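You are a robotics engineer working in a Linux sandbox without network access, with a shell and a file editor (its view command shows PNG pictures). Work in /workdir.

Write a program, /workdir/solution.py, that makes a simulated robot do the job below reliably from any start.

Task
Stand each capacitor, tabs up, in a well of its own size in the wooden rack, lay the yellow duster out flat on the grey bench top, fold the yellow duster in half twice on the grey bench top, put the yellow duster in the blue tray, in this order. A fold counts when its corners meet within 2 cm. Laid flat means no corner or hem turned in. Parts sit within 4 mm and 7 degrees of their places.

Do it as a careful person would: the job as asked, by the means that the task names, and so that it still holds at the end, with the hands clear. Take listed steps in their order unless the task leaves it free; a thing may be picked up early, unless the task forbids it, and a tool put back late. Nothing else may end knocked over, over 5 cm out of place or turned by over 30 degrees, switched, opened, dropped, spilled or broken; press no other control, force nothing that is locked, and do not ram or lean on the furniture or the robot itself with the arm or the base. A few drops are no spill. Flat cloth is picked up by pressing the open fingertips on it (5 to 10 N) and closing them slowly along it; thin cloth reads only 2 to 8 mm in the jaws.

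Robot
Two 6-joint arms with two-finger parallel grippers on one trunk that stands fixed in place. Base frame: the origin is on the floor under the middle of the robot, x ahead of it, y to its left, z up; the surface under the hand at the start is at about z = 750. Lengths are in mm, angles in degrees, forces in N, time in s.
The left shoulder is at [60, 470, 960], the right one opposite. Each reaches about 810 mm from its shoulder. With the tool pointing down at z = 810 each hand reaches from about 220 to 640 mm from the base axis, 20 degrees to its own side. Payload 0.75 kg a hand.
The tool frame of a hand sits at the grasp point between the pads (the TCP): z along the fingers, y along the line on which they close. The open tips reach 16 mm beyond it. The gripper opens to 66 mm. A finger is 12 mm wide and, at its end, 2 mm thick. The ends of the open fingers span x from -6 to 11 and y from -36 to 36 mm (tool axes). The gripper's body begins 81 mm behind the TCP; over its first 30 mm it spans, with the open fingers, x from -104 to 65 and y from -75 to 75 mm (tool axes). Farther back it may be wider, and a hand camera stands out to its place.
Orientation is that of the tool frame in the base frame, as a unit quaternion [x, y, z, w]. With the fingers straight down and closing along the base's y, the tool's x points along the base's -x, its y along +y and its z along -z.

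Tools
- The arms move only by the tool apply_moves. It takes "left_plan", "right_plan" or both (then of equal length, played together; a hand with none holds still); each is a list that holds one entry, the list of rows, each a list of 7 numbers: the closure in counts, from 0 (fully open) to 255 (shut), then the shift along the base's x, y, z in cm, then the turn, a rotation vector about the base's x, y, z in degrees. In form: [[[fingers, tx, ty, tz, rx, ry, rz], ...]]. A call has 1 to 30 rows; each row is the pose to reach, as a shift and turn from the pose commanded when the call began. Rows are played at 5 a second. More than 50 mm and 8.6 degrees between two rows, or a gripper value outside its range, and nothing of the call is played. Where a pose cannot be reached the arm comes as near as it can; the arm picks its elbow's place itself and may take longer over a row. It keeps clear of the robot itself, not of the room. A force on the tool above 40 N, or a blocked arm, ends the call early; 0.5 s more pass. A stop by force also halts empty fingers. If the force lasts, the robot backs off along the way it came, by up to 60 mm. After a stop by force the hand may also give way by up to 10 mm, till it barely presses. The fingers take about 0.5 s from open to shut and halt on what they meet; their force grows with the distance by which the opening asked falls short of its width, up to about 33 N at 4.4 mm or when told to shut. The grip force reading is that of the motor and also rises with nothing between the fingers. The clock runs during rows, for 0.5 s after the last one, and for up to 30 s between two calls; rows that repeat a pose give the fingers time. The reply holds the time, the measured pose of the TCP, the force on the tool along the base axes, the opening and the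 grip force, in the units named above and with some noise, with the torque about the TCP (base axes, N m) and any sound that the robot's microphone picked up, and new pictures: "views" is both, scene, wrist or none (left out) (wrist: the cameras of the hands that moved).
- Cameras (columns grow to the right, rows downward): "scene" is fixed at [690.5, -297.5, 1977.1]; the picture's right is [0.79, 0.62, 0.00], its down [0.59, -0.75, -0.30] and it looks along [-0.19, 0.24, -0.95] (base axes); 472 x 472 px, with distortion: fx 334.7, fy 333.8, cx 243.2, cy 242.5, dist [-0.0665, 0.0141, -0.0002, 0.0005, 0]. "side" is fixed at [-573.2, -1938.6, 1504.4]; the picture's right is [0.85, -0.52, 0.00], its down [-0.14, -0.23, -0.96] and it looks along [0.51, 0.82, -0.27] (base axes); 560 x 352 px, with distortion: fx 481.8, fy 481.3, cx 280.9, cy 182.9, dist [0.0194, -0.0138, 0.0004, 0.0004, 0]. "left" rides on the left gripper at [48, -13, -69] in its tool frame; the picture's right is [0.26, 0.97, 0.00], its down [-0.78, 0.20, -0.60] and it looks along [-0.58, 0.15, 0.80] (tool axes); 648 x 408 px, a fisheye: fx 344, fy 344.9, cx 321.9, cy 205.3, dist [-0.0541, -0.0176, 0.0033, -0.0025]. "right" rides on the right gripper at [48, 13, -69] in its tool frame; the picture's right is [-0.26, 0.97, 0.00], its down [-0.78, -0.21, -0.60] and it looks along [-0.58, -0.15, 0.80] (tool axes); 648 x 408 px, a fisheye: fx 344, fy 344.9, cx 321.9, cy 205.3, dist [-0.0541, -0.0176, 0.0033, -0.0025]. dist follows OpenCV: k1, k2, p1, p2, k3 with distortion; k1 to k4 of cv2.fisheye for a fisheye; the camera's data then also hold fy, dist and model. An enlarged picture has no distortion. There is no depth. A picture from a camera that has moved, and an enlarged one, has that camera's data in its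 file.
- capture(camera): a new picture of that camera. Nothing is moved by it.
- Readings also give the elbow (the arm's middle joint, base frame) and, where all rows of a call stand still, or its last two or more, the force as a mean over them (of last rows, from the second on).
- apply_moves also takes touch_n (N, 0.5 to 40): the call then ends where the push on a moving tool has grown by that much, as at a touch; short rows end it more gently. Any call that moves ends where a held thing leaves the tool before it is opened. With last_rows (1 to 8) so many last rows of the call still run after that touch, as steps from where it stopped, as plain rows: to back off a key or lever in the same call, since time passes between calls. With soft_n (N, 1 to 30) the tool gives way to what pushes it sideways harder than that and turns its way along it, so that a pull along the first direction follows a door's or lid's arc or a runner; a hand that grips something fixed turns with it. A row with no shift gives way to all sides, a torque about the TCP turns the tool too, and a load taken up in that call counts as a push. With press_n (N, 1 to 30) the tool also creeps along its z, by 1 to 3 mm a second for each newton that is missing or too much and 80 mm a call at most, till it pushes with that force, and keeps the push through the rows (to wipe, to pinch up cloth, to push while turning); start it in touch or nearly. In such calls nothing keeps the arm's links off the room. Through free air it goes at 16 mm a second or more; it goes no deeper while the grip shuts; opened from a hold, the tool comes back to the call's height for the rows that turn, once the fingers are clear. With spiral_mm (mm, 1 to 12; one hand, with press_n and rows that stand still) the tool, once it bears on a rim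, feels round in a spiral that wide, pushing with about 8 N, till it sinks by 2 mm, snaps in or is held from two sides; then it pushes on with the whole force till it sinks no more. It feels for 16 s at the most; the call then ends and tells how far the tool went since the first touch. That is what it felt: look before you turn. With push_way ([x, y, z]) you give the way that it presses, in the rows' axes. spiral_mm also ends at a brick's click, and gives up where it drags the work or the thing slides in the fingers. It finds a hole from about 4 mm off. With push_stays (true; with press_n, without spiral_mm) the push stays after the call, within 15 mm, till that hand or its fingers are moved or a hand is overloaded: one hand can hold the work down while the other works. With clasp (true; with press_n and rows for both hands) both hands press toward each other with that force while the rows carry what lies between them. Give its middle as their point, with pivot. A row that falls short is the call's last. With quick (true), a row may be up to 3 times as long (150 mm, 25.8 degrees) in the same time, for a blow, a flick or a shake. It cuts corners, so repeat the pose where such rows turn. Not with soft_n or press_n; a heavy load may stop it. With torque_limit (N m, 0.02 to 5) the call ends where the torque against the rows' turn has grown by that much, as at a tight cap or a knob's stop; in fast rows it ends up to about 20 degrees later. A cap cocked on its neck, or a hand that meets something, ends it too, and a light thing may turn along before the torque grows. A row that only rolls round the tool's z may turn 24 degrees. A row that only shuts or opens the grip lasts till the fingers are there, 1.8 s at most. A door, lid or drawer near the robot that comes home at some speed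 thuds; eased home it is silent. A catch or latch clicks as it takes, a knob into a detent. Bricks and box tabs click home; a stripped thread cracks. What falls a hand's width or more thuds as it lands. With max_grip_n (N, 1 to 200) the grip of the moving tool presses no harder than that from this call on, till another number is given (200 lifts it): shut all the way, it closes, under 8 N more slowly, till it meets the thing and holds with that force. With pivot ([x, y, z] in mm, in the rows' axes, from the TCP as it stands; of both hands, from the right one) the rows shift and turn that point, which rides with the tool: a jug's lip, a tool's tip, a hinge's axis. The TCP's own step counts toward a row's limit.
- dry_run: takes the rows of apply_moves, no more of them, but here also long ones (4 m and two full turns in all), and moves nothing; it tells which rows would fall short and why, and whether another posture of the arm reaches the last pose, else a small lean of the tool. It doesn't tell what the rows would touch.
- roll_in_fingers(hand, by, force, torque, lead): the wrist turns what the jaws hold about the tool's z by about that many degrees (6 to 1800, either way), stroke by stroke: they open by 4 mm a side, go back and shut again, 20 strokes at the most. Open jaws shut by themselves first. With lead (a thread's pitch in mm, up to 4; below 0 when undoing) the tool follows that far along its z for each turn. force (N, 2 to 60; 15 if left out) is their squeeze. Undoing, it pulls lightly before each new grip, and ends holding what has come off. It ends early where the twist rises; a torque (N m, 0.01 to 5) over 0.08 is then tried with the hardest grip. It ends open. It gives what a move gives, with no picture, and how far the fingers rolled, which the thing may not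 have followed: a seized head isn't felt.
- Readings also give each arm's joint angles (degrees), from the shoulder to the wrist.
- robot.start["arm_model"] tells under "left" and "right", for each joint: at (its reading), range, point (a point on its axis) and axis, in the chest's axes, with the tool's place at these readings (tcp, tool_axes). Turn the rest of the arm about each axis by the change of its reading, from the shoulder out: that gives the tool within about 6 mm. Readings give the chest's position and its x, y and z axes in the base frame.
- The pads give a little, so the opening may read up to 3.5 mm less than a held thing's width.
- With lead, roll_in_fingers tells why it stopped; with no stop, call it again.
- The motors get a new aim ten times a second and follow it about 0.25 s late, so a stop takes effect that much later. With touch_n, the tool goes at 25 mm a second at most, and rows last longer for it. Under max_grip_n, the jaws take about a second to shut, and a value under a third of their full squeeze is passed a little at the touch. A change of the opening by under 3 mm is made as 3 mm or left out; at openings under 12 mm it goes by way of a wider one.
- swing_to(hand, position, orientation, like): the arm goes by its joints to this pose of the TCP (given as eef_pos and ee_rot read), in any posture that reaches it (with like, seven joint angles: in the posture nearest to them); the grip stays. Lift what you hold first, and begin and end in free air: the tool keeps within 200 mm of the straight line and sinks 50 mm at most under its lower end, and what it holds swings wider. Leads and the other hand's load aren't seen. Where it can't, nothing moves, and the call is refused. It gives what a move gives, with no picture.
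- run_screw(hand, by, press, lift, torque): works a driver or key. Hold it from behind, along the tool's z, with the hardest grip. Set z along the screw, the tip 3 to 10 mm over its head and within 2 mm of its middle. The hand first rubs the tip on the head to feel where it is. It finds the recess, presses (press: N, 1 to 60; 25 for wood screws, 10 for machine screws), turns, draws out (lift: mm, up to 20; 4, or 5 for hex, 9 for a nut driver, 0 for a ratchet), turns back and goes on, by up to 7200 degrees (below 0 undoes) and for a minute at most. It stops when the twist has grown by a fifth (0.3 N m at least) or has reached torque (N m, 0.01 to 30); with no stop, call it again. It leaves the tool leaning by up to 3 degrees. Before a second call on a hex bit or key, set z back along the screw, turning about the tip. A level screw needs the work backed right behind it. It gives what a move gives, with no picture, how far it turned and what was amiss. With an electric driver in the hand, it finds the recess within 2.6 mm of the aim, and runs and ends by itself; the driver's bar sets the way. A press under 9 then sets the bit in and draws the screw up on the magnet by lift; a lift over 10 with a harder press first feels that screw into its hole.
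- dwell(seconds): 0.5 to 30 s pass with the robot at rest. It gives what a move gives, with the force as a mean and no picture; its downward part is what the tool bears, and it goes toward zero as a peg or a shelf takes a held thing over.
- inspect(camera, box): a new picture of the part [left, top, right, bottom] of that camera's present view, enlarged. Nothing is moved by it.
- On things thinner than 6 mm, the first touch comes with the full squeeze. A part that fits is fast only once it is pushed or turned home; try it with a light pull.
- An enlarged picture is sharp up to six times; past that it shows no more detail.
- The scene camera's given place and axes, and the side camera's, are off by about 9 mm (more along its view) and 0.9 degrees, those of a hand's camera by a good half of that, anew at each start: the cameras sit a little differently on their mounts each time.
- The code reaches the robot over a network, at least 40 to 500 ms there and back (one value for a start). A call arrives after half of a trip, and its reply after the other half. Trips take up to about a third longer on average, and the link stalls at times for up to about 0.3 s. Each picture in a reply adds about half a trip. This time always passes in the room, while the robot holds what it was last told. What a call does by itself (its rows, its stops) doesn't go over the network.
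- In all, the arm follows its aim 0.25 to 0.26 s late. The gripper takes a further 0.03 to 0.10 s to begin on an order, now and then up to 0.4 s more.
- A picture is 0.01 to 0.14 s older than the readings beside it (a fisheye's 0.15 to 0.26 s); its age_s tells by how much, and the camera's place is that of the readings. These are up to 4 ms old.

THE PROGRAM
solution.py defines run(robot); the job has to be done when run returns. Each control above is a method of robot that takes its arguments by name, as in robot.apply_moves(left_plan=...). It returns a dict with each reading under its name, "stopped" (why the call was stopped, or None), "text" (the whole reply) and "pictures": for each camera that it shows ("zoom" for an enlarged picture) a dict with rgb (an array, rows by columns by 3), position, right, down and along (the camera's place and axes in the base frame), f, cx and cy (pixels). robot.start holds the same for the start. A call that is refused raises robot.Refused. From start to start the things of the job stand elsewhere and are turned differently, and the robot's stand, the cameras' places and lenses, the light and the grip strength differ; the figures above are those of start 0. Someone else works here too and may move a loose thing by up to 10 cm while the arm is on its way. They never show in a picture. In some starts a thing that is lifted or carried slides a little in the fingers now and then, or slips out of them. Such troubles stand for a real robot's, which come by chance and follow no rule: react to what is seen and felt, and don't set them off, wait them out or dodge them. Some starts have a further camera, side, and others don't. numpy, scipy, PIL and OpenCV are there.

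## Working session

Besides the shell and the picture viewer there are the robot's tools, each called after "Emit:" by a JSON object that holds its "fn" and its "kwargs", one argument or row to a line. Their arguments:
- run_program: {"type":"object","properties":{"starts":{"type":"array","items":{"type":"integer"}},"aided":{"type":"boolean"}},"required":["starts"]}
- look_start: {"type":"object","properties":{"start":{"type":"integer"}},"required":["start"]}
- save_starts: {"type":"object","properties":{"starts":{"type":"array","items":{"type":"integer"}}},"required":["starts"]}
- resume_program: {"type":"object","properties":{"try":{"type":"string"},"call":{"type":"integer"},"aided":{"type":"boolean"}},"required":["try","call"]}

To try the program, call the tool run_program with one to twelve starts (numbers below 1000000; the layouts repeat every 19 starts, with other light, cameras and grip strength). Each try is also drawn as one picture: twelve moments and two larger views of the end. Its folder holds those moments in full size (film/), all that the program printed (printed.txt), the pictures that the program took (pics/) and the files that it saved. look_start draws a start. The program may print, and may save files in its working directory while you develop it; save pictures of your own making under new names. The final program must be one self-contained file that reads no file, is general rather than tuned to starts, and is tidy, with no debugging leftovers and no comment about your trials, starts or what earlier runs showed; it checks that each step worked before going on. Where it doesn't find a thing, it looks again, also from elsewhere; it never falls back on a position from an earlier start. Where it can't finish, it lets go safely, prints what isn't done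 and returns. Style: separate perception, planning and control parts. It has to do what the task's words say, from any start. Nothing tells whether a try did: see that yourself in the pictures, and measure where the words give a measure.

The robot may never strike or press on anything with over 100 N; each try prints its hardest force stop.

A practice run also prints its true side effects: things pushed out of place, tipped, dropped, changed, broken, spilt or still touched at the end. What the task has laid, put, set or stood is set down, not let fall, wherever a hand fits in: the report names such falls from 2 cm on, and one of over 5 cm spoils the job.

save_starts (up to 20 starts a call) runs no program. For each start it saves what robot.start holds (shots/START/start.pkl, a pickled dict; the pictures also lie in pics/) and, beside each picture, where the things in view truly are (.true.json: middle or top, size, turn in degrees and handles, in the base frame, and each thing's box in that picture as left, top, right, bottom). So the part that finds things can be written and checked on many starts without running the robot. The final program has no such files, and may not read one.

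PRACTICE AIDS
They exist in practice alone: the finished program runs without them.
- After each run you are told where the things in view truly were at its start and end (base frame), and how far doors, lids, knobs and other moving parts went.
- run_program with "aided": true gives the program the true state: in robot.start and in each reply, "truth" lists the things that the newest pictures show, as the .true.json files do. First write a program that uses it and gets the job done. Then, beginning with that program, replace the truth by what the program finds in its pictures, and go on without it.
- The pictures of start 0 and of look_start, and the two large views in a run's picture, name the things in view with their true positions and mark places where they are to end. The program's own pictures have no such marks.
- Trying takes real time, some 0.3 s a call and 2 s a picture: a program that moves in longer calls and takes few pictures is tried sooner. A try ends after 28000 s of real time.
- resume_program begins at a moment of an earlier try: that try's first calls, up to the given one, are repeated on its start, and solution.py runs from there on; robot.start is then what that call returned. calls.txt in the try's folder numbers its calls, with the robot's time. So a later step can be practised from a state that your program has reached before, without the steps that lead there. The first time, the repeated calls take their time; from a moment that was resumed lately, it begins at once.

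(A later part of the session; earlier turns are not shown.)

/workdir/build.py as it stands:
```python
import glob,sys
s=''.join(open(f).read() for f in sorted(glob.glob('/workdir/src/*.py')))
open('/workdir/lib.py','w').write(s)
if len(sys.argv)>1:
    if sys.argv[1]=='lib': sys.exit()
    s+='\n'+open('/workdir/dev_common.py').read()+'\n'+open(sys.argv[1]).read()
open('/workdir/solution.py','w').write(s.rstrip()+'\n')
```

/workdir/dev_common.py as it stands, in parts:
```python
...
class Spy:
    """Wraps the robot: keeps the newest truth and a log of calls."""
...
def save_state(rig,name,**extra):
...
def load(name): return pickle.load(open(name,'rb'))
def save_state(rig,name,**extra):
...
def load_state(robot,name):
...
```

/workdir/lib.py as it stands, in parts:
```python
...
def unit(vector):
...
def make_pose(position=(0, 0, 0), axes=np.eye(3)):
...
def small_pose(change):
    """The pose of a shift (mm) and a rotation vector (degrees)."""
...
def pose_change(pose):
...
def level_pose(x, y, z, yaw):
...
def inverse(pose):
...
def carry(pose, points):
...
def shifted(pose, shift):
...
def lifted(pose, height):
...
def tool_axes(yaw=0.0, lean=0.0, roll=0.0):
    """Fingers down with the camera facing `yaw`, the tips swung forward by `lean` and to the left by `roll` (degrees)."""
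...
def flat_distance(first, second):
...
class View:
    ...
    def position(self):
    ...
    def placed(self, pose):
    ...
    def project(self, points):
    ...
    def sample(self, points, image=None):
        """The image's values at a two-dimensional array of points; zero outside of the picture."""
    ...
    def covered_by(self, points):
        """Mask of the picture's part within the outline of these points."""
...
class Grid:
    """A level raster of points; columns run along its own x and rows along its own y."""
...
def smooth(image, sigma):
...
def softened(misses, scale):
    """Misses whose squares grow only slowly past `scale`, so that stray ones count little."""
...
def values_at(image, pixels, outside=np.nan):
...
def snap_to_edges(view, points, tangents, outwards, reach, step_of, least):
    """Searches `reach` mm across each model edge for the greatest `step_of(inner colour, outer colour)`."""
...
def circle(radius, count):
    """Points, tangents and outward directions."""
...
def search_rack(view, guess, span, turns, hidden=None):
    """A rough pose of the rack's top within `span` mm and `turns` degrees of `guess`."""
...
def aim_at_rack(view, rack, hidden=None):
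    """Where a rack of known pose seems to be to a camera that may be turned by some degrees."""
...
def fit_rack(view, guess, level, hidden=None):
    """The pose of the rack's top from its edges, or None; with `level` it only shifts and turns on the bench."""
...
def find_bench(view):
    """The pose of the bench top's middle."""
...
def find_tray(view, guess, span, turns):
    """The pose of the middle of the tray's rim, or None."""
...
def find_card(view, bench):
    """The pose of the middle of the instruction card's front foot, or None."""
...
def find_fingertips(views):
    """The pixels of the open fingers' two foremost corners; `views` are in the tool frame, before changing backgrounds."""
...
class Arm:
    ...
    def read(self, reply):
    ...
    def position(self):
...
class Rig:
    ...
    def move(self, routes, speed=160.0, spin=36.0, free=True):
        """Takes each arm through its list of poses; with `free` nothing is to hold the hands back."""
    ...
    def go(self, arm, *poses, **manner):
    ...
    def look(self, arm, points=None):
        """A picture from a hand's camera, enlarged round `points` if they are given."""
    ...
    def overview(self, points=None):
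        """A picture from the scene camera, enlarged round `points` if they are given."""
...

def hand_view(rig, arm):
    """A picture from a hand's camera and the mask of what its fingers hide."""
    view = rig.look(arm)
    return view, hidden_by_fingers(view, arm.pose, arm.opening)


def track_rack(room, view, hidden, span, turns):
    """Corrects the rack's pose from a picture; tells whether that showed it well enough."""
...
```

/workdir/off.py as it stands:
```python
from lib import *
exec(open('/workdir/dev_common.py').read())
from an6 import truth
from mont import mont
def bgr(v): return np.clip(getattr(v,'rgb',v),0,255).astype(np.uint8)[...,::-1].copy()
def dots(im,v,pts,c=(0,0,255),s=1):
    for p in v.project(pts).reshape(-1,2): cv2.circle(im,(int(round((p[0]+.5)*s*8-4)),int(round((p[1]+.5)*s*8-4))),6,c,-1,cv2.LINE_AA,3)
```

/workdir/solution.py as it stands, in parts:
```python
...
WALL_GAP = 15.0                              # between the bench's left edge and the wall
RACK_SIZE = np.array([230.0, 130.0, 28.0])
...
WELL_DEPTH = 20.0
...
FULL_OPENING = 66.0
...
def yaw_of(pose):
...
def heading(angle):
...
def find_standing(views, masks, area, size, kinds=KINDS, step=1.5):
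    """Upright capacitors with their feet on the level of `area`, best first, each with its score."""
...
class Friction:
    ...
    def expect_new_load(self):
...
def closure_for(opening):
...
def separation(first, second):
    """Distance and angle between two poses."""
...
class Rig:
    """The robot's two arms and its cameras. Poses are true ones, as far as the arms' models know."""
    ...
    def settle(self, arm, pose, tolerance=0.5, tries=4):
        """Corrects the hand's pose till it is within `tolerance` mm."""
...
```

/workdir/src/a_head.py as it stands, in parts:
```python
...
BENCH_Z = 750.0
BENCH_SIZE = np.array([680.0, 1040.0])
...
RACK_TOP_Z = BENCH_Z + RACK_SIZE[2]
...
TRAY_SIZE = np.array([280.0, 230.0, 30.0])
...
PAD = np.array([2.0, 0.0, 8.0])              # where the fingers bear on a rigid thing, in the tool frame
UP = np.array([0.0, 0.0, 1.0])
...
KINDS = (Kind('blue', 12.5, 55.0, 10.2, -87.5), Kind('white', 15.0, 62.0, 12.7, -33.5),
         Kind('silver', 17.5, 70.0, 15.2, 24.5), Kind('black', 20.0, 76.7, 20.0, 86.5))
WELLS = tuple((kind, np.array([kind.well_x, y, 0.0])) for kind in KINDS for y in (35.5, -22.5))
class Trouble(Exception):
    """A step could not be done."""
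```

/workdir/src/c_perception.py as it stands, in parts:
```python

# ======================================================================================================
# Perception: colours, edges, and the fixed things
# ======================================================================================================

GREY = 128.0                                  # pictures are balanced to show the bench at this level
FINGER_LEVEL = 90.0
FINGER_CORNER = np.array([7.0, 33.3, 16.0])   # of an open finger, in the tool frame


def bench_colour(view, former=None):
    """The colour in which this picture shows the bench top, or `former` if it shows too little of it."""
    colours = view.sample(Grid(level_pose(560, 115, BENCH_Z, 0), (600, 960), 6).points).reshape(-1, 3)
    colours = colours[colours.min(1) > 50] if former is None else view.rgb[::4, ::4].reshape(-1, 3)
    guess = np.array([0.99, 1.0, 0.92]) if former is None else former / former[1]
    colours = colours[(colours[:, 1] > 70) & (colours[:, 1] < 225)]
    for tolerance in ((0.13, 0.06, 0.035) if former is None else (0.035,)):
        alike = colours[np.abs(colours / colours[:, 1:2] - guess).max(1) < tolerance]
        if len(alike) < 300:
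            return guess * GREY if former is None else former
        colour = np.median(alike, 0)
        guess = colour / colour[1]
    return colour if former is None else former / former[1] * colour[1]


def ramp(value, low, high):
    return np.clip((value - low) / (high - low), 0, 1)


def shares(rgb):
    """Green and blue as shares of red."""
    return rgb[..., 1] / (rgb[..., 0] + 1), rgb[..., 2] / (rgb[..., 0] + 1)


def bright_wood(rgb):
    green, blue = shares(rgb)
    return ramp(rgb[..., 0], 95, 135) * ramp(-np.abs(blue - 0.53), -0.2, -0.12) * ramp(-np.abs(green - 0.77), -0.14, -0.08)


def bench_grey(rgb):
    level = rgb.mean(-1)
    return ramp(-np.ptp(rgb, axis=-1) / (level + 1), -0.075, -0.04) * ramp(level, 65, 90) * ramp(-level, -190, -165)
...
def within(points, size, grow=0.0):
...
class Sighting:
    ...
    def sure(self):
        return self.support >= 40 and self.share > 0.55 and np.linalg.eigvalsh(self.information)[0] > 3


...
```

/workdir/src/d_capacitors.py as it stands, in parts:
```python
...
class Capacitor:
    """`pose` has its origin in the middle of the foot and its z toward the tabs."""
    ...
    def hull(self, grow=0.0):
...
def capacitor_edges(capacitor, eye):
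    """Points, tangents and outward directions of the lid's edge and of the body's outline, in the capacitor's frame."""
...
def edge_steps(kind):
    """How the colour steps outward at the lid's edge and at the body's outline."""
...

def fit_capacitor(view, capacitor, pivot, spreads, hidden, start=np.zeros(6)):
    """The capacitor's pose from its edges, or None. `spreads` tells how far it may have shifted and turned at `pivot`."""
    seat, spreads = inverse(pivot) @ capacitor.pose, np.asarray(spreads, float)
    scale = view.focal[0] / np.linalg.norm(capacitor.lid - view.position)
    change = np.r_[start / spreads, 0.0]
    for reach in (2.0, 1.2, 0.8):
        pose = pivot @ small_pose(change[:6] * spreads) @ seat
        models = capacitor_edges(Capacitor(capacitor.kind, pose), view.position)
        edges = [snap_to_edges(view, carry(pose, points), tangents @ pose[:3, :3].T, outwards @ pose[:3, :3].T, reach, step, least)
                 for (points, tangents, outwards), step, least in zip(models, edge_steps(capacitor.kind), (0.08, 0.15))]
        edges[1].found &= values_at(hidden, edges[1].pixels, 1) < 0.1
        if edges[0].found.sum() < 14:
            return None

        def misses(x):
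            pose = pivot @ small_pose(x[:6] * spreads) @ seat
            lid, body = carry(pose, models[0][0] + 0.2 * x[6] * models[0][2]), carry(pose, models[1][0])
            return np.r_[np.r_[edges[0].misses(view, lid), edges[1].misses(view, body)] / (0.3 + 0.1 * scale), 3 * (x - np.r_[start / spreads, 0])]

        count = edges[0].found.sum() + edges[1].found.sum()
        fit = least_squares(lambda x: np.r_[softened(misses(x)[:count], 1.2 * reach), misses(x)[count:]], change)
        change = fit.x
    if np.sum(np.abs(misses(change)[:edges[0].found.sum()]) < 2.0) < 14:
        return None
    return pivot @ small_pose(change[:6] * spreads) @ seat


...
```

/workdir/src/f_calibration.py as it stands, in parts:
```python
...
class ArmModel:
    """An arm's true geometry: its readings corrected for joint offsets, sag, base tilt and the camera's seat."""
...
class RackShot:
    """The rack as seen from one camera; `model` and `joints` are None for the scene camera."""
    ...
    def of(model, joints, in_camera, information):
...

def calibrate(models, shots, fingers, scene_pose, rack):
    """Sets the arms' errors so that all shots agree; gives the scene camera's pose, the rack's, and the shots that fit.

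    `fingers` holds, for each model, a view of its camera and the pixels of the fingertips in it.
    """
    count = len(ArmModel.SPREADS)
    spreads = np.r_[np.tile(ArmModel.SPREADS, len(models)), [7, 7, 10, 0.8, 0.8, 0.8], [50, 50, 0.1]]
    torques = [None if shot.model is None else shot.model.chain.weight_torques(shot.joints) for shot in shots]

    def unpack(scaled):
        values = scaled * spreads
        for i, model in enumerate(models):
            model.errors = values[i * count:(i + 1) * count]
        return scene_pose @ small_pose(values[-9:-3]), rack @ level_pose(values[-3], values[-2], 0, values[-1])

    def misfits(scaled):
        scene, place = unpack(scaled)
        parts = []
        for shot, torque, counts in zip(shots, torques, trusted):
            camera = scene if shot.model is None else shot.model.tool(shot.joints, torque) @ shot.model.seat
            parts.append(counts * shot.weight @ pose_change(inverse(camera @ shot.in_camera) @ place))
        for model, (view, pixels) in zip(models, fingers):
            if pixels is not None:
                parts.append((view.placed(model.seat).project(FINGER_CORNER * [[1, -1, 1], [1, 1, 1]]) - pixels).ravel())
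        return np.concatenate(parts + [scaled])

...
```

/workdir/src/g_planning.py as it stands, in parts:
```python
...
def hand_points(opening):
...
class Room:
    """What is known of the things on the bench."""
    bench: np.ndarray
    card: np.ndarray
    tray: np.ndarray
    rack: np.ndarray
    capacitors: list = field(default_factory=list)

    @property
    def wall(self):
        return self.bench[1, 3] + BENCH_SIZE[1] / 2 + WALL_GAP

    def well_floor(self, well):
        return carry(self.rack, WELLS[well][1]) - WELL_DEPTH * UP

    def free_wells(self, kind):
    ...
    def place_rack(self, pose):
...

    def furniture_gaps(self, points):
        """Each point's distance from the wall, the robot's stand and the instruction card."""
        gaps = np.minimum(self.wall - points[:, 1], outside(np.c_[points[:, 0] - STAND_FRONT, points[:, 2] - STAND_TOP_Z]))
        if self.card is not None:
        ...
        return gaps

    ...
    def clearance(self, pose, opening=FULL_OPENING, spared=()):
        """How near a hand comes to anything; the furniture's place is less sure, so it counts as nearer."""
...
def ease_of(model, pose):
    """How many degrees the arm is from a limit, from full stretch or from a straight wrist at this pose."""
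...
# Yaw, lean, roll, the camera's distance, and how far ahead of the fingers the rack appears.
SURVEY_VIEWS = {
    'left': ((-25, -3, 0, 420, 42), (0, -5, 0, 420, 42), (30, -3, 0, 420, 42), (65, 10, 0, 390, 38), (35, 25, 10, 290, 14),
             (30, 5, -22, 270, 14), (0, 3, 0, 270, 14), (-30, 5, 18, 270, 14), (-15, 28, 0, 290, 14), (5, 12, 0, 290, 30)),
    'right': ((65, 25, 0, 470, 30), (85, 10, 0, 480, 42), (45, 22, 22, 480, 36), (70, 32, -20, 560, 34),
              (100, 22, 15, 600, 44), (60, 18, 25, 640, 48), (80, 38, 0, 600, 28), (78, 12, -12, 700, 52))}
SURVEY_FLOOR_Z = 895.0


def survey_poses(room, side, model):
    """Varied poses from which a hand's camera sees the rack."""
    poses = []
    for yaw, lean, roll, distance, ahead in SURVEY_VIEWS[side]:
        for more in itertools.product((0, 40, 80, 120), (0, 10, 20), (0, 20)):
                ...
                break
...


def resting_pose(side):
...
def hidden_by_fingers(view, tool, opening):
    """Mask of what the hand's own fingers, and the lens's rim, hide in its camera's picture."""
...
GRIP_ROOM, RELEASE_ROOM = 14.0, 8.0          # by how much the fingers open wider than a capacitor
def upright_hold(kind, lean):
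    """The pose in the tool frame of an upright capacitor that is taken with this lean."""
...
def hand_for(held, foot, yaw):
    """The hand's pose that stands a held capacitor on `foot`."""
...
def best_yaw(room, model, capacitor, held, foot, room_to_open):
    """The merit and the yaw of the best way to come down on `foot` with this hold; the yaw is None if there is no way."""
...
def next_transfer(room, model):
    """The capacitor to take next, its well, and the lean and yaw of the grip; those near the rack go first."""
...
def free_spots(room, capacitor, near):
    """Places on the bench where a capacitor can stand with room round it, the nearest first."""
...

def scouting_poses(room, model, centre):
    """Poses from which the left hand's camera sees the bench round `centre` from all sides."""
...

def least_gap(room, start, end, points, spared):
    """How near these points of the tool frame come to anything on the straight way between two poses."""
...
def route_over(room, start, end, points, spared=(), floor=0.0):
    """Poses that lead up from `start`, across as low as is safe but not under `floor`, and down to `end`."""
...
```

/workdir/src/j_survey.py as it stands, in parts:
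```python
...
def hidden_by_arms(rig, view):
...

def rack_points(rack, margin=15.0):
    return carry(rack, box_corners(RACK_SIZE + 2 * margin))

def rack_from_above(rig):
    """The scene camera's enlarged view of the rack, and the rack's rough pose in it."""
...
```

```bash
cd /workdir && python3 - <<'E'
p='src/j_survey.py'; s=open(p).read()
s=s[:s.index("def rack_from_above")]+'''def find_furniture(rig, room):
    scene = rig.overview()
    room.bench = find_bench(scene)
    room.card = find_card(scene, room.bench)
    room.tray = find_tray(scene, level_pose(500, 0, BENCH_Z + TRAY_SIZE[2], 0), 400, 88)


def rack_from_above(rig):
    """The rack's level pose as the scene camera shows it, and that camera's shot of it."""
    view = rig.overview()
    rough = search_rack(view, level_pose(520, 200, RACK_TOP_Z, -np.pi / 2), 320, 88, hidden_by_arms(rig, view))
    view = rig.overview(rack_points(rough, 25))
    hidden = hidden_by_arms(rig, view)
    rough = search_rack(view, rough, 12, 4, hidden)
    sighting = fit_rack(view, rough, level=False, hidden=hidden)
    if sighting is None or not sighting.sure:
        raise Trouble('the scene camera does not show the rack')
    return rough, RackShot.of(None, None, inverse(rig.scene_pose) @ sighting.pose, sighting.information)


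def photograph_rack(rig, room, arm, ways):
    """Takes one hand round the rack; gives its shots of the rack, and each whole picture with the joints behind it."""
    shots, pictures = [], []
    for pose in survey_poses(room, arm.model, ways):
        rig.go(arm, pose)
        view, hidden = hand_view(rig, arm)
        pictures.append((view, arm.joints))
        rough = aim_at_rack(view, room.rack, hidden)
        if np.linalg.norm(view.position - rough[:3, 3]) > 350:
            view = rig.look(arm, rack_points(rough))
        for _ in range(2):
            sighting = fit_rack(view, rough, level=False, hidden=hidden_by_fingers(view, arm.pose, arm.opening))
            if sighting is not None and sighting.support > 150 and sighting.share > 0.65:
                shots.append(RackShot.of(arm.model, arm.joints, inverse(arm.pose @ arm.model.seat) @ sighting.pose, sighting.information))
                break
            rough = rough if sighting is None else sighting.pose
    return shots, pictures


def calibrate_on_rack(rig, room):
    """Calibrates both arms and the scene camera, in stages; gives the left hand's views."""
    rig.move({arm: [resting_pose(arm.side)] for arm in rig.arms})
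    find_furniture(rig, room)
    room.rack, first = rack_from_above(rig)
    shots, pictures, fingers = [first], {arm: [] for arm in rig.arms}, {}
    for side, ways in SURVEY_STAGES:
        arm = getattr(rig, side)
        if arm is rig.right:
            rig.go(rig.left, lifted(rig.left.pose, max(0.0, 960 - rig.left.position[2])), resting_pose('left'))
        new_shots, new_pictures = photograph_rack(rig, room, arm, ways)
        if len(new_shots) < len(ways) / 2:
            raise Trouble(f'the {side} hand does not see the rack')
        shots, pictures[arm] = shots + new_shots, pictures[arm] + new_pictures
        views = [view.placed(arm.model.mount) for view, _ in pictures[arm]]
        fingers[arm.model] = (views[0], find_fingertips(views))
        rig.scene_pose, room.rack, trusted = calibrate(shots, fingers, rig.scene_given, room.rack)
        if not trusted[0] or trusted.mean() < 0.75:
            raise Trouble('the cameras do not agree on the rack')
        if ways is SURVEY_STAGES[0][1]:
            find_furniture(rig, room)
    rig.go(rig.right, resting_pose('right'))
    if flat_distance(rack_from_above(rig)[0][:3, 3], room.rack[:3, 3]) > 5:
        raise Trouble('the rack has been moved')
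    find_furniture(rig, room)
    model = rig.left.model
    return [view.placed(model.tool(joints) @ model.seat) for view, joints in pictures[rig.left]]


def survey(rig):
    """Finds the fixed things and calibrates the robot; gives the room and the left hand's views of it."""
    room = Room()
    for _ in range(3):
        try:
            return room, calibrate_on_rack(rig, room)
        except Trouble as trouble:
            print(f'Looking round again: {trouble}.')
    raise Trouble('the robot could not be calibrated on the rack')
'''
s=s.replace('''def rack_points(''','''def hand_view(rig, arm):
    """A picture from a hand's camera and the mask of what its fingers hide."""
    view = rig.look(arm)
    return view, hidden_by_fingers(view, arm.pose, arm.opening)


def rack_points(''')
open(p,'w').write(s)

p='src/f_calibration.py'; s=open(p).read()
s=s.replace("def calibrate(models, shots, fingers, scene_pose, rack):","def calibrate(shots, fingers, scene_pose, rack):")
s=s.replace("`fingers` holds, for each model, a view","`fingers` holds, for each arm's model, a view")
s=s.replace("    count = len(ArmModel.SPREADS)\n","    models, count = list(fingers), len(ArmModel.SPREADS)\n")
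s=s.replace("for model, (view, pixels) in zip(models, fingers):","for model, (view, pixels) in fingers.items():")
s=s.replace("[7, 7, 10, 0.8, 0.8, 0.8]","[7, 7, 12, 0.9, 0.9, 0.9]")
open(p,'w').write(s)

p='src/g_planning.py'; s=open(p).read()
old=s[s.index("SURVEY_VIEWS = {"):s.index("SURVEY_FLOOR_Z =")]
s=s.replace(old,'''SURVEY_STAGES = (
    ('left', ((-25, -3, 0, 420, 42), (0, -5, 0, 420, 42), (30, -3, 0, 420, 42), (65, 10, 0, 390, 38))),
    ('left', ((35, 25, 10, 290, 14), (30, 5, -22, 270, 14), (0, 3, 0, 270, 14), (-30, 5, 18, 270, 14), (-15, 28, 0, 290, 14),
              (5, 12, 0, 290, 30))),
    ('right', ((65, 25, 0, 470, 30), (85, 10, 0, 480, 42), (45, 22, 22, 480, 36), (70, 32, -20, 560, 34),
               (100, 22, 15, 600, 44), (60, 18, 25, 640, 48), (80, 38, 0, 600, 28), (78, 12, -12, 700, 52))))
''')
s=s.replace("def survey_poses(room, side, model):","def survey_poses(room, model, ways):").replace("in SURVEY_VIEWS[side]:","in ways:")
s=s.replace('''    bench: np.ndarray
    card: np.ndarray
    tray: np.ndarray
    rack: np.ndarray
''','''    bench: np.ndarray = None
    card: np.ndarray = None
    tray: np.ndarray = None
    rack: np.ndarray = None
''')
old=s[s.index("def scouting_poses("):s.index("def least_gap(")]
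s=s.replace(old,'''def scouting_poses(room, model, shift):
    """Poses from which the left hand's camera sees its half of the bench, and the rack from several sides."""
    poses, front = [], room.bench[0, 3] - BENCH_SIZE[0] / 2
    places = [((front + 25, room.wall - back), 0, -10) for back in (490, 330, 170)]
    places += [(room.rack[:2, 3] + offset, yaw, 0) for offset, yaw in (((-60, 90), -10), ((20, -10), 0), ((-70, -110), 15))]
    for place, yaw, lean in places:
        for back, more in ((0, 0), (40, 5), (80, 10), (120, 20), (170, 30)):
            x, y = np.asarray(place) + shift[:2] - (back, 0)
            pose = make_pose((max(x, 250), min(y, room.wall - 130), 985.0), tool_axes(yaw, lean + more))
            if ease_of(model, pose) > 8 and room.clearance(pose) > 25:
                poses.append(pose)
                break
    return poses


''')
open(p,'w').write(s)

p='src/d_capacitors.py'; s=open(p).read()
old=s[s.index("def fit_capacitor("):]
s=s.replace(old,'''def fit_standing(view, capacitor, hidden):
    """The foot of an upright capacitor from its edges, or None."""
    scale = view.focal[0] / np.linalg.norm(capacitor.lid - view.position)
    spreads, change = np.array([3.0, 3.0, 0.5, 0.2]), np.zeros(4)
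    for reach in (2.0, 1.2, 0.8):
        pose = shifted(capacitor.pose, change[:3] * spreads[:3])
        lid, body = capacitor_edges(Capacitor(capacitor.kind, pose), view.position)
        edges = [snap_to_edges(view, carry(pose, points), tangents, outwards, reach, step, least)
                 for (points, tangents, outwards), step, least in zip((lid, body), edge_steps(capacitor.kind), (0.08, 0.15))]
        edges[1].found &= values_at(hidden, edges[1].pixels, 1) < 0.1
        if edges[0].found.sum() < 14:
            return None

        def misses(x):
            foot = capacitor.foot + x[:3] * spreads[:3]
            return np.r_[edges[0].misses(view, foot + lid[0] + x[3] * spreads[3] * lid[2]),
                         edges[1].misses(view, foot + body[0])] / (0.3 + 0.1 * scale)

        change = least_squares(lambda x: np.r_[softened(misses(x), 1.2 * reach), 3 * x], change).x
    if np.sum(np.abs(misses(change)[:edges[0].found.sum()]) < 2.0) < 14:
        return None
    return capacitor.foot + change[:3] * spreads[:3]


class Hold:
    """How a capacitor lies in the fingers, and how it looked there when it was taken; views are in the tool frame."""

    def __init__(self, kind, pose, view, hidden):
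        self.kind, self.taken, self.pose = kind, pose, pose
        disc = Grid(lifted(np.eye(4), kind.height), (2 * kind.radius, 2 * kind.radius), 1.0).points.reshape(-1, 3)
        outwards = np.tile(circle(1.0, 90)[0], (26, 1))
        body = kind.radius * outwards + np.outer(np.repeat(kind.height - 1.4 * np.arange(26), 90), UP)
        points = carry(pose, np.vstack([disc[np.hypot(disc[:, 0], disc[:, 1]) < kind.radius - 0.5], body]))
        normals = np.vstack([np.tile(UP, (len(points) - len(body), 1)), outwards]) @ pose[:3, :3].T
        shown = (np.sum(normals * unit(view.position - points), 1) > 0.3) & (values_at(hidden, view.project(points), 1) < 0.1)
        self.points, self.view = points[shown], view

    @staticmethod
    def _detail(view, sigma):
        level = np.log(view.rgb.mean(-1) + 30)
        return np.clip(smooth(level, sigma) - smooth(level, 3 * sigma), -0.12, 0.12)

    def _likeness(self, view, changes, sigma):
        slides = np.array([make_pose(PAD) @ small_pose((x, 0, z, 0, swing, 0)) @ make_pose(-PAD) for x, z, swing in changes])
        points = self.points[::int(sigma)]
        was = self.view.sample(points[None], self._detail(self.view, sigma))[0]
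        now = view.sample(np.einsum('nij,pj->npi', slides[:, :3, :3], points) + slides[:, None, :3, 3], self._detail(view, sigma))
        return unit(now - now.mean(1, keepdims=True)) @ unit(was - was.mean()), slides

    def update(self, view):
        """Takes in a new view; tells by how much the foot has moved in the fingers."""
        changes = np.array(list(itertools.product(np.arange(-9, 9.1, 1.5), np.arange(-4.5, 19, 1.5), np.arange(-24, 25, 4))))
        scores, _ = self._likeness(view, changes, 3.0)
        best = changes[np.argmax(scores - 0.006 * np.linalg.norm(changes * (1, 1, 0.5), axis=1))]
        changes = np.vstack([np.zeros(3), best + np.array(list(itertools.product(*[np.arange(-3, 4)] * 3))) * (0.4, 0.4, 1.0)])
        scores, slides = self._likeness(view, changes, 1.3)
        pose = slides[scores.argmax() if scores.max() > max(0.45, scores[0] + 0.12) else 0] @ self.taken
        moved, self.pose = np.linalg.norm(pose[:3, 3] - self.pose[:3, 3]), pose
        return moved
''')
open(p,'w').write(s)
E
python3 build.py lib; cat > an22.py <<'E'
from off import *
import time
rig,E=load_state(None,'runs/011_start1/racked.pkl'); room=E['room']
L=load('runs/011_start1/looks.pkl')
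K={k.name:k for k in KINDS}
def T(i):
    v,k,tool,held,r,tr=L[i]; v=copy.copy(v); v.rgb=v.rgb.astype(np.float32); return v,k,tool,held
for i,j in ((7,8),(7,9),(7,10),(11,12),(11,13),(11,14),(14,11),(15,18),(19,22)):
    v,k,tool,held=T(i); w,_,tool2,_=T(j)
    a=v.placed(rig.left.model.seat); b=w.placed(rig.left.model.seat)
    h=Hold(K[k],held,a,hidden_by_fingers(a,np.eye(4),2*K[k].radius)); t=time.time(); m=h.update(b)
    print(i,j,k,len(h.points),m,h._likeness(b,[(0,0,0),(1,0,0),(0,1,0),(0,0,3)],1.3)[0],time.time()-t)
# rack fits
for i in range(0,19):
    v,k,tool,held=T(i); hid=hidden_by_fingers(v,tool,2*K[k].radius)|v.covered_by(Capacitor(K[k],tool@held).hull(1.5))
    order=[0,4,2,6,7,1,3]
    for w in order[:i]: hid|=v.covered_by(Capacitor(WELLS[w][0],make_pose(room.well_floor(w))).hull(1.5))
    for g in (room.rack,room.rack@level_pose(12,7,0,0.03),room.rack@level_pose(-55,0,0,0.0)):
        s=fit_rack(v,g,True,hid); print(i,s and (s.support,round(float(s.share),2),np.linalg.eigvalsh(s.information)[0].round(1).item(),pose_change(inverse(room.rack)@s.pose)[[0,1,5]].round(1).tolist()),end=' | ')
    print()
E
python3 an22.py
```

```text
7 8 silver 712 0.0 [ 0.76  0.44  0.79  0.55] 0.3616905212402344
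7 9 silver 712 0.0 [ 0.8   0.37  0.73  0.54] 0.3208456039428711
7 10 silver 712 0.0 [ 0.75  0.34  0.67  0.58] 0.29825401306152344
11 12 silver 1147 0.0 [ 0.95  0.39  0.53  0.53] 0.43552470207214355
11 13 silver 1147 0.0 [ 0.93  0.37  0.51  0.52] 0.4066886901855469
11 14 silver 1147 0.0 [ 0.93  0.37  0.5   0.51] 0.36992835998535156
14 11 silver 1035 0.0 [ 0.93  0.45  0.61  0.53] 0.3929893970489502
15 18 silver 1083 0.0 [ 0.92  0.33  0.46  0.54] 0.4051847457885742
19 22 silver 1077 0.0 [ 0.93  0.28  0.48  0.59] 0.4252142906188965
0 (154, 0.98, 56.4, [-0.2, 0.5, -0.1]) | 0 (154, 0.98, 56.3, [-0.2, 0.5, -0.1]) | 0 (33, 0.15, 1.5, [-60.2, 0.1, -0.2]) | 
1 (172, 0.91, 101.5, [-0.1, 0.9, -0.1]) | 1 (172, 0.91, 101.5, [-0.1, 0.9, -0.1]) | 1 (42, 0.23, 14.2, [-56.2, 0.2, -0.2]) | 
2 (101, 0.93, 46.9, [-0.1, 0.5, -0.1]) | 2 (101, 0.93, 46.9, [-0.1, 0.5, -0.1]) | 2 None | 
3 (74, 0.88, 20.7, [-0.1, 1.2, -0.2]) | 3 (74, 0.88, 20.9, [-0.1, 1.2, -0.2]) | 3 None | 
4 (261, 0.92, 45.6, [-0.0, 0.8, -0.2]) | 4 (261, 0.92, 45.6, [-0.0, 0.8, -0.2]) | 4 (100, 0.33, 5.4, [-58.2, 0.9, -0.2]) | 
5 (168, 0.93, 56.6, [0.1, 0.4, -0.2]) | 5 (168, 0.93, 57.1, [0.1, 0.4, -0.2]) | 5 (58, 0.21, 16.3, [-58.0, 0.5, -0.2]) | 
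6 (187, 0.94, 83.7, [0.2, 0.4, -0.2]) | 6 (185, 0.93, 81.5, [0.2, 0.4, -0.2]) | 6 (79, 0.26, 14.1, [-59.0, 0.7, -0.2]) | 
7 (73, 0.94, 6.2, [-1.3, 0.8, 0.1]) | 7 None | 7 (53, 0.28, 3.7, [-55.4, 0.8, 0.2]) | 
8 (72, 0.89, 5.9, [-0.2, 0.9, -0.1]) | 8 None | 8 (42, 0.19, 2.0, [-54.4, 0.9, -0.1]) | 
9 (69, 0.95, 3.6, [-0.5, 0.1, -0.1]) | 9 (69, 0.95, 3.6, [-0.5, 0.1, -0.1]) | 9 (31, 0.14, 0.8, [-54.4, 0.1, -0.2]) | 
10 (50, 0.94, 1.2, [0.2, -0.5, -0.2]) | 10 None | 10 None | 
11 (132, 0.91, 30.5, [0.1, 0.1, -0.1]) | 11 (132, 0.91, 30.5, [0.1, 0.1, -0.1]) | 11 (86, 0.33, 5.8, [-54.3, 0.2, -0.1]) | 
12 (99, 0.86, 13.3, [0.1, -0.1, -0.0]) | 12 None | 12 (55, 0.32, 5.3, [-54.0, -0.1, -0.1]) | 
13 (68, 0.89, 4.6, [0.3, -0.4, -0.0]) | 13 None | 13 None | 
14 None | 14 None | 14 None | 
15 (125, 0.9, 38.1, [-0.1, 0.1, -0.1]) | 15 (125, 0.9, 38.1, [-0.1, 0.1, -0.1]) | 15 (80, 0.3, 3.9, [-54.4, 0.2, -0.0]) | 
16 (103, 0.9, 12.0, [0.2, -0.3, -0.1]) | 16 (103, 0.9, 12.0, [0.2, -0.3, -0.1]) | 16 (54, 0.32, 4.1, [-53.9, -0.3, -0.2]) | 
17 (66, 0.92, 5.0, [0.6, 0.1, 0.0]) | 17 None | 17 None | 
18 None | 18 None | 18 None | 
```

```bash
cd /workdir && python3 - <<'E'
p='src/j_survey.py'; s=open(p).read()
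old=s[s.index("def rack_from_above"):s.index("def photograph_rack")]
s=s.replace(old,'''def hidden_by_capacitors(room, view):
    return np.any([view.covered_by(each.hull(1.5)) for each in room.capacitors] + [np.zeros(view.rgb.shape[:2], bool)], 0)


def rack_from_above(rig, room):
    """Finds the rack with the scene camera; gives that camera's shot of it."""
    view = rig.overview()
    rough = search_rack(view, level_pose(520, 200, RACK_TOP_Z, -np.pi / 2), 320, 88, hidden_by_arms(rig, view))
    view = rig.overview(rack_points(rough, 25))
    hidden = hidden_by_arms(rig, view)
    room.place_rack(search_rack(view, rough, 12, 4, hidden))
    hidden |= hidden_by_capacitors(room, view)
    level, free = (fit_rack(view, room.rack, level, hidden) for level in (True, False))
    if level is None or free is None or not free.sure:
        raise Trouble('the scene camera does not show the rack')
    room.place_rack(level.pose)
    return RackShot.of(None, None, inverse(rig.scene_pose) @ free.pose, free.information)


''')
s=s.replace('''    room.rack, first = rack_from_above(rig)
    shots, pictures, fingers = [first], {arm''','''    shots, pictures, fingers = [rack_from_above(rig, room)], {arm''')
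s=s.replace('''    if flat_distance(rack_from_above(rig)[0][:3, 3], room.rack[:3, 3]) > 5:
''','''    rack = room.rack
    rack_from_above(rig, room)
    if separation(rack, room.rack)[0] > 3:
''')
open(p,'w').write(s)

p='src/c_perception.py'; s=open(p).read()
s=s.replace("return self.support >= 40 and self.share > 0.55 and np.linalg.eigvalsh(self.information)[0] > 3","return self.support >= 40 and self.share > 0.6 and np.linalg.eigvalsh(self.information)[0] > 0.2")
open(p,'w').write(s)

open('src/k_racking.py','w').write('''

# ======================================================================================================
# The job: the capacitors
# ======================================================================================================

TRAVEL_Z = 875.0                             # an empty hand at this height passes over everything that stands


def travel(rig, room, arm, pose):
    """Takes an empty hand to a pose, over the things on the bench."""
    rig.go(arm, *route_over(room, arm.pose, pose, hand_points(FULL_OPENING), floor=TRAVEL_Z))


def track_rack(room, view, hidden):
    """Corrects the rack's pose from a picture; tells whether that shows it about where it was."""
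    sighting = fit_rack(view, room.rack, level=True, hidden=hidden | hidden_by_capacitors(room, view))
    if sighting is None or not sighting.sure:
        return False
    change = pose_change(inverse(room.rack) @ sighting.pose)[[0, 1, 5]]
    x, y, yaw = np.linalg.solve(sighting.information + np.diag([4.0, 4.0, 20.0]), sighting.information @ change)
    room.place_rack(room.rack @ level_pose(x, y, 0, np.radians(yaw)))
    return True


def list_capacitors(room, views, masks):
    """Replaces what is known of the capacitors by what these views show."""
    middle = level_pose(room.bench[0, 3] - 100, room.wall - 330, BENCH_Z, 0)
    found = find_standing(views, masks, middle, (500, 660))
    seated = find_standing(views, masks, lifted(room.rack, -WELL_DEPTH), RACK_SIZE + 30)
    room.capacitors = []
    for well, (kind, _) in enumerate(WELLS):
        if any(each.kind == kind and flat_distance(each.foot, room.well_floor(well)) < 5 for _, each in seated):
            room.capacitors.append(Capacitor(kind, make_pose(room.well_floor(well)), well))
    for _, each in found:
        if room.open_bench(each.foot[None])[0] and sum(other.kind == each.kind for other in room.capacitors) < 2:
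            room.capacitors.append(each)


def scout(rig, room, turn_number):
    """Looks for the rack and all capacitors anew; each turn looks from somewhat other places."""
    arm, pictures = rig.left, []
    arm.closure = 0.0
    for pose in scouting_poses(room, arm.model, 35 * min(turn_number, 1) * heading(2.4 * turn_number)):
        travel(rig, room, arm, pose)
        pictures.append(hand_view(rig, arm))
    if not any([track_rack(room, view, hidden) for view, hidden in pictures[::-1]][:3]):
        rig.go(arm, resting_pose('left'))
        rack_from_above(rig, room)
    list_capacitors(room, *zip(*pictures))


def sight_standing(rig, arm, capacitor):
    """Looks at a capacitor from just above it; gives its foot, or None if it isn't there."""
    view, hidden = hand_view(rig, arm)
    found = find_standing([view], [hidden], make_pose(capacitor.foot), (110, 110), (capacitor.kind,), step=1.0)
    near = [each for score, each in found if score > 0.3 and flat_distance(each.foot, capacitor.foot) < 8]
    return fit_standing(view, near[0], hidden) if near else None


def holds(arm, kind):
    return -4.5 < arm.opening - 2 * kind.radius < 2.5 and arm.grip_force > 8


def take_capacitor(rig, room, capacitor, lean, yaw):
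    """Grips an upright capacitor; gives the hold."""
    arm, kind = rig.left, capacitor.kind
    held = upright_hold(kind, lean)
    arm.closure = closure_for(2 * kind.radius + GRIP_ROOM)
    travel(rig, room, arm, lifted(hand_for(held, capacitor.foot, yaw), 48))
    foot = sight_standing(rig, arm, capacitor)
    if foot is None:
        raise Trouble(f'the {kind.name} capacitor is not where it was')
    capacitor.pose = make_pose(foot)
    grip = hand_for(held, foot, yaw)
    rig.go(arm, lifted(grip, 30), grip, speed=80)
    rig.settle(arm, grip, tolerance=2.0, tries=2)
    rig.grip({arm: 0.0}, rows=4)
    if not holds(arm, kind):
        raise Trouble(f'the fingers missed the {kind.name} capacitor')
    arm.friction.expect_new_load()
    view, hidden = hand_view(rig, arm)
    held = shifted(held, (inverse(arm.pose) @ make_pose(foot) - held)[:3, 3] * (1, 0, 1))
    return Hold(kind, held, view.placed(arm.model.seat), hidden)


def carry_capacitor(rig, room, capacitor, hold, foot, yaw):
    """Carries a capacitor till its foot is there, and looks; tells if it has stayed fast, and if the rack is in its place."""
    arm = rig.left
    points = np.vstack([hand_points(arm.opening), Capacitor(hold.kind, hold.pose).hull(4)])
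    rig.go(arm, *route_over(room, arm.pose, hand_for(hold.pose, foot, yaw), points, (capacitor,)), speed=120)
    view, hidden = hand_view(rig, arm)
    if not holds(arm, hold.kind):
        raise Trouble(f'the {hold.kind.name} capacitor has slipped out')
    slide = hold.update(view.placed(arm.model.seat))
    capacitor.pose = arm.pose @ hold.pose
    return slide < 2, track_rack(room, view, hidden)


def let_go(rig, capacitor):
    arm = rig.left
    rig.grip({arm: 2 * capacitor.kind.radius + RELEASE_ROOM}, rows=2)
    arm.friction.expect_new_load()
    rig.go(arm, lifted(arm.pose, 50), speed=100, free=False)


def stand_in_well(rig, room, capacitor, hold, well):
    """Lowers a held capacitor into a well; if it meets the rim, it is lifted and aimed anew."""
    arm, misses, rack_sought = rig.left, 0, False
    for _ in range(12):
        _, yaw = best_yaw(room, arm.model, capacitor, hold.pose, room.well_floor(well), RELEASE_ROOM)
        if yaw is None:
            raise Trouble(f'there is no way into the {hold.kind.name} well')

        def over_rim(height):
            aside = (misses > 1) * 1.5 * heading(2.4 * misses)
            return hand_for(hold.pose, room.well_floor(well) + aside + (WELL_DEPTH + height) * UP, yaw)

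        fast, rack_seen = carry_capacitor(rig, room, capacitor, hold, room.well_floor(well) + (WELL_DEPTH + 20) * UP, yaw)
        if not rack_seen and not rack_sought:
            carry_capacitor(rig, room, capacitor, hold, np.array([300.0, room.wall - 200, TRAVEL_Z]), yaw)
            rack_from_above(rig, room)
            rack_sought = True
        elif fast:
            rig.go(arm, over_rim(4), speed=50)
            rig.settle(arm, over_rim(4), tolerance=1.3, tries=3)
            rig.go(arm, over_rim(-7), speed=20, free=False)
            if (arm.pose @ hold.pose)[2, 3] < RACK_TOP_Z - 3.5:
                rig.go(arm, over_rim(-WELL_DEPTH - 1.5), speed=30, free=False)
                if (arm.pose @ hold.pose)[2, 3] < RACK_TOP_Z - WELL_DEPTH + 5:
                    capacitor.well, capacitor.pose = well, make_pose(room.well_floor(well))
                    return let_go(rig, capacitor)
            rig.go(arm, over_rim(20), speed=50, free=False)
            misses, rack_sought = misses + 1, False
    raise Trouble(f'the {hold.kind.name} capacitor does not go into its well')


def set_capacitor_down(rig, room, capacitor, hold):
    """Stands a held capacitor on the nearest free part of the bench."""
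    arm = rig.left
    for foot in free_spots(room, capacitor, arm.position):
        _, yaw = best_yaw(room, arm.model, capacitor, hold.pose, foot, RELEASE_ROOM)
        if yaw is not None:
            carry_capacitor(rig, room, capacitor, hold, foot + 20 * UP, yaw)
            rig.go(arm, hand_for(hold.pose, foot + 6 * UP, yaw), speed=50)
            rig.go(arm, hand_for(hold.pose, foot - 1.5 * UP, yaw), speed=20, free=False)
            capacitor.pose = make_pose(foot)
            return let_go(rig, capacitor)


def back_off(rig, arm):
    """Takes an empty hand straight up, clear of the things on the bench."""
    rig.grip({arm: min(FULL_OPENING, arm.opening + RELEASE_ROOM)})
    rig.go(arm, lifted(arm.pose, max(0.0, TRAVEL_Z - arm.position[2])), speed=80, free=False)


def move_capacitor(rig, room, capacitor, well, lean, yaw):
    """Takes one capacitor to its well; if that fails, the hand ends empty and clear, and the trouble is passed on."""
    arm, hold = rig.left, None
    try:
        hold = take_capacitor(rig, room, capacitor, lean, yaw)
        stand_in_well(rig, room, capacitor, hold, well)
    except Trouble:
        if hold is not None and holds(arm, hold.kind):
            set_capacitor_down(rig, room, capacitor, hold)
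        back_off(rig, arm)
        raise


def rack_capacitors(rig, room, views):
    """Stands all capacitors in their wells, and sees that they are there."""
    arm = rig.left
    list_capacitors(room, views, [hidden_by_fingers(view, view.pose @ inverse(arm.model.seat), FULL_OPENING) for view in views])
    if len(room.capacitors) < len(WELLS):
        scout(rig, room, 0)
    for turn_number in range(8):
        try:
            while (transfer := next_transfer(room, arm.model)) is not None:
                move_capacitor(rig, room, *transfer)
        except Trouble as trouble:
            print(f'Looking again: {trouble}.')
        scout(rig, room, turn_number)
        if not any(room.free_wells(kind) for kind in KINDS):
            return
    raise Trouble('not all capacitors are in their wells')
''')
p='src/g_planning.py'; s=open(p).read()
s=s.replace('''    def furniture_gaps(self''','''    def open_bench(self, points):
        """Which points lie on the bench, but not under the rack or the card."""
        return (within(carry(inverse(self.bench), points), BENCH_SIZE, 5) & (self.furniture_gaps(points) > WALL_GAP - 5)
                & ~within(carry(inverse(self.rack), points), RACK_SIZE, 5))

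    def furniture_gaps(self''',1)
open(p,'w').write(s)
E
cat >> dev_common.py <<'E'
_LOG=[None]
def print(*a,**k):
    if __name__ in('__main__','off') and not os.path.exists('solution.py') or os.getcwd()=='/workdir': return builtins.print(*a,**k)
    if _LOG[0] is None: _LOG[0]=open('log.txt','w')
    builtins.print(*a,**k,file=_LOG[0],flush=True)
FMT={}
def trace(*names):
    for n in names:
        def mk(f,n):
            def g(*a,**k):
                try: r=f(*a,**k)
                except Trouble as e:
                    print(' ',n,'TROUBLE',e,'call',SPY.before+len(SPY.log),'t',SPY.t); raise
                print(' ',n,'call',SPY.before+len(SPY.log),'t',SPY.t,FMT.get(n,lambda r,a:'')(r,a)); return r
            return g
        globals()[n]=mk(globals()[n],n)
E
cat > dev_caps.py <<'E'
def _cc(r,a):
    rig,room,cap,hold=a[:4]
    return f'{cap.kind.name} slide {pose_change(inverse(hold.taken)@hold.pose)[[0,2,4]]} {r} rack {room.rack[:2,3]} {np.degrees(yaw_of(room.rack)):.1f} op {rig.left.opening}'
FMT.update({'carry_capacitor':_cc,'sight_standing':lambda r,a:f'{a[2].kind.name} {a[2].foot} -> {r}',
 'list_capacitors':lambda r,a:[(c.kind.name,*c.foot[:2].round().astype(int).tolist(),c.well) for c in a[0].capacitors],
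 'photograph_rack':lambda r,a:(len(r[0]),len(r[1])),'calibrate':lambda r,a:(r[1][:2,3],r[2].astype(int),[round(float(np.abs(m.errors/m.SPREADS).max()),1) for m in a[1]]),
 'next_transfer':lambda r,a:r and (r[0].kind.name,)+tuple(map(float,r[1:]))})
trace('carry_capacitor','sight_standing','list_capacitors','next_transfer','stand_in_well','scout','rack_from_above','photograph_rack','calibrate')
def run(robot):
    global SPY
    SPY=Spy(robot); rig=Rig(SPY)
    room,views=survey(rig)
    save_state(rig,'surveyed',room=room,views=views)
    try: rack_capacitors(rig,room,views)
    except Trouble as e: print('GAVE UP',e)
    rig.go(rig.left,resting_pose('left'))
    save_state(rig,'racked',room=room)
E
python3 build.py dev_caps.py && python3 -c "import solution"
```

```text
(no output)
```

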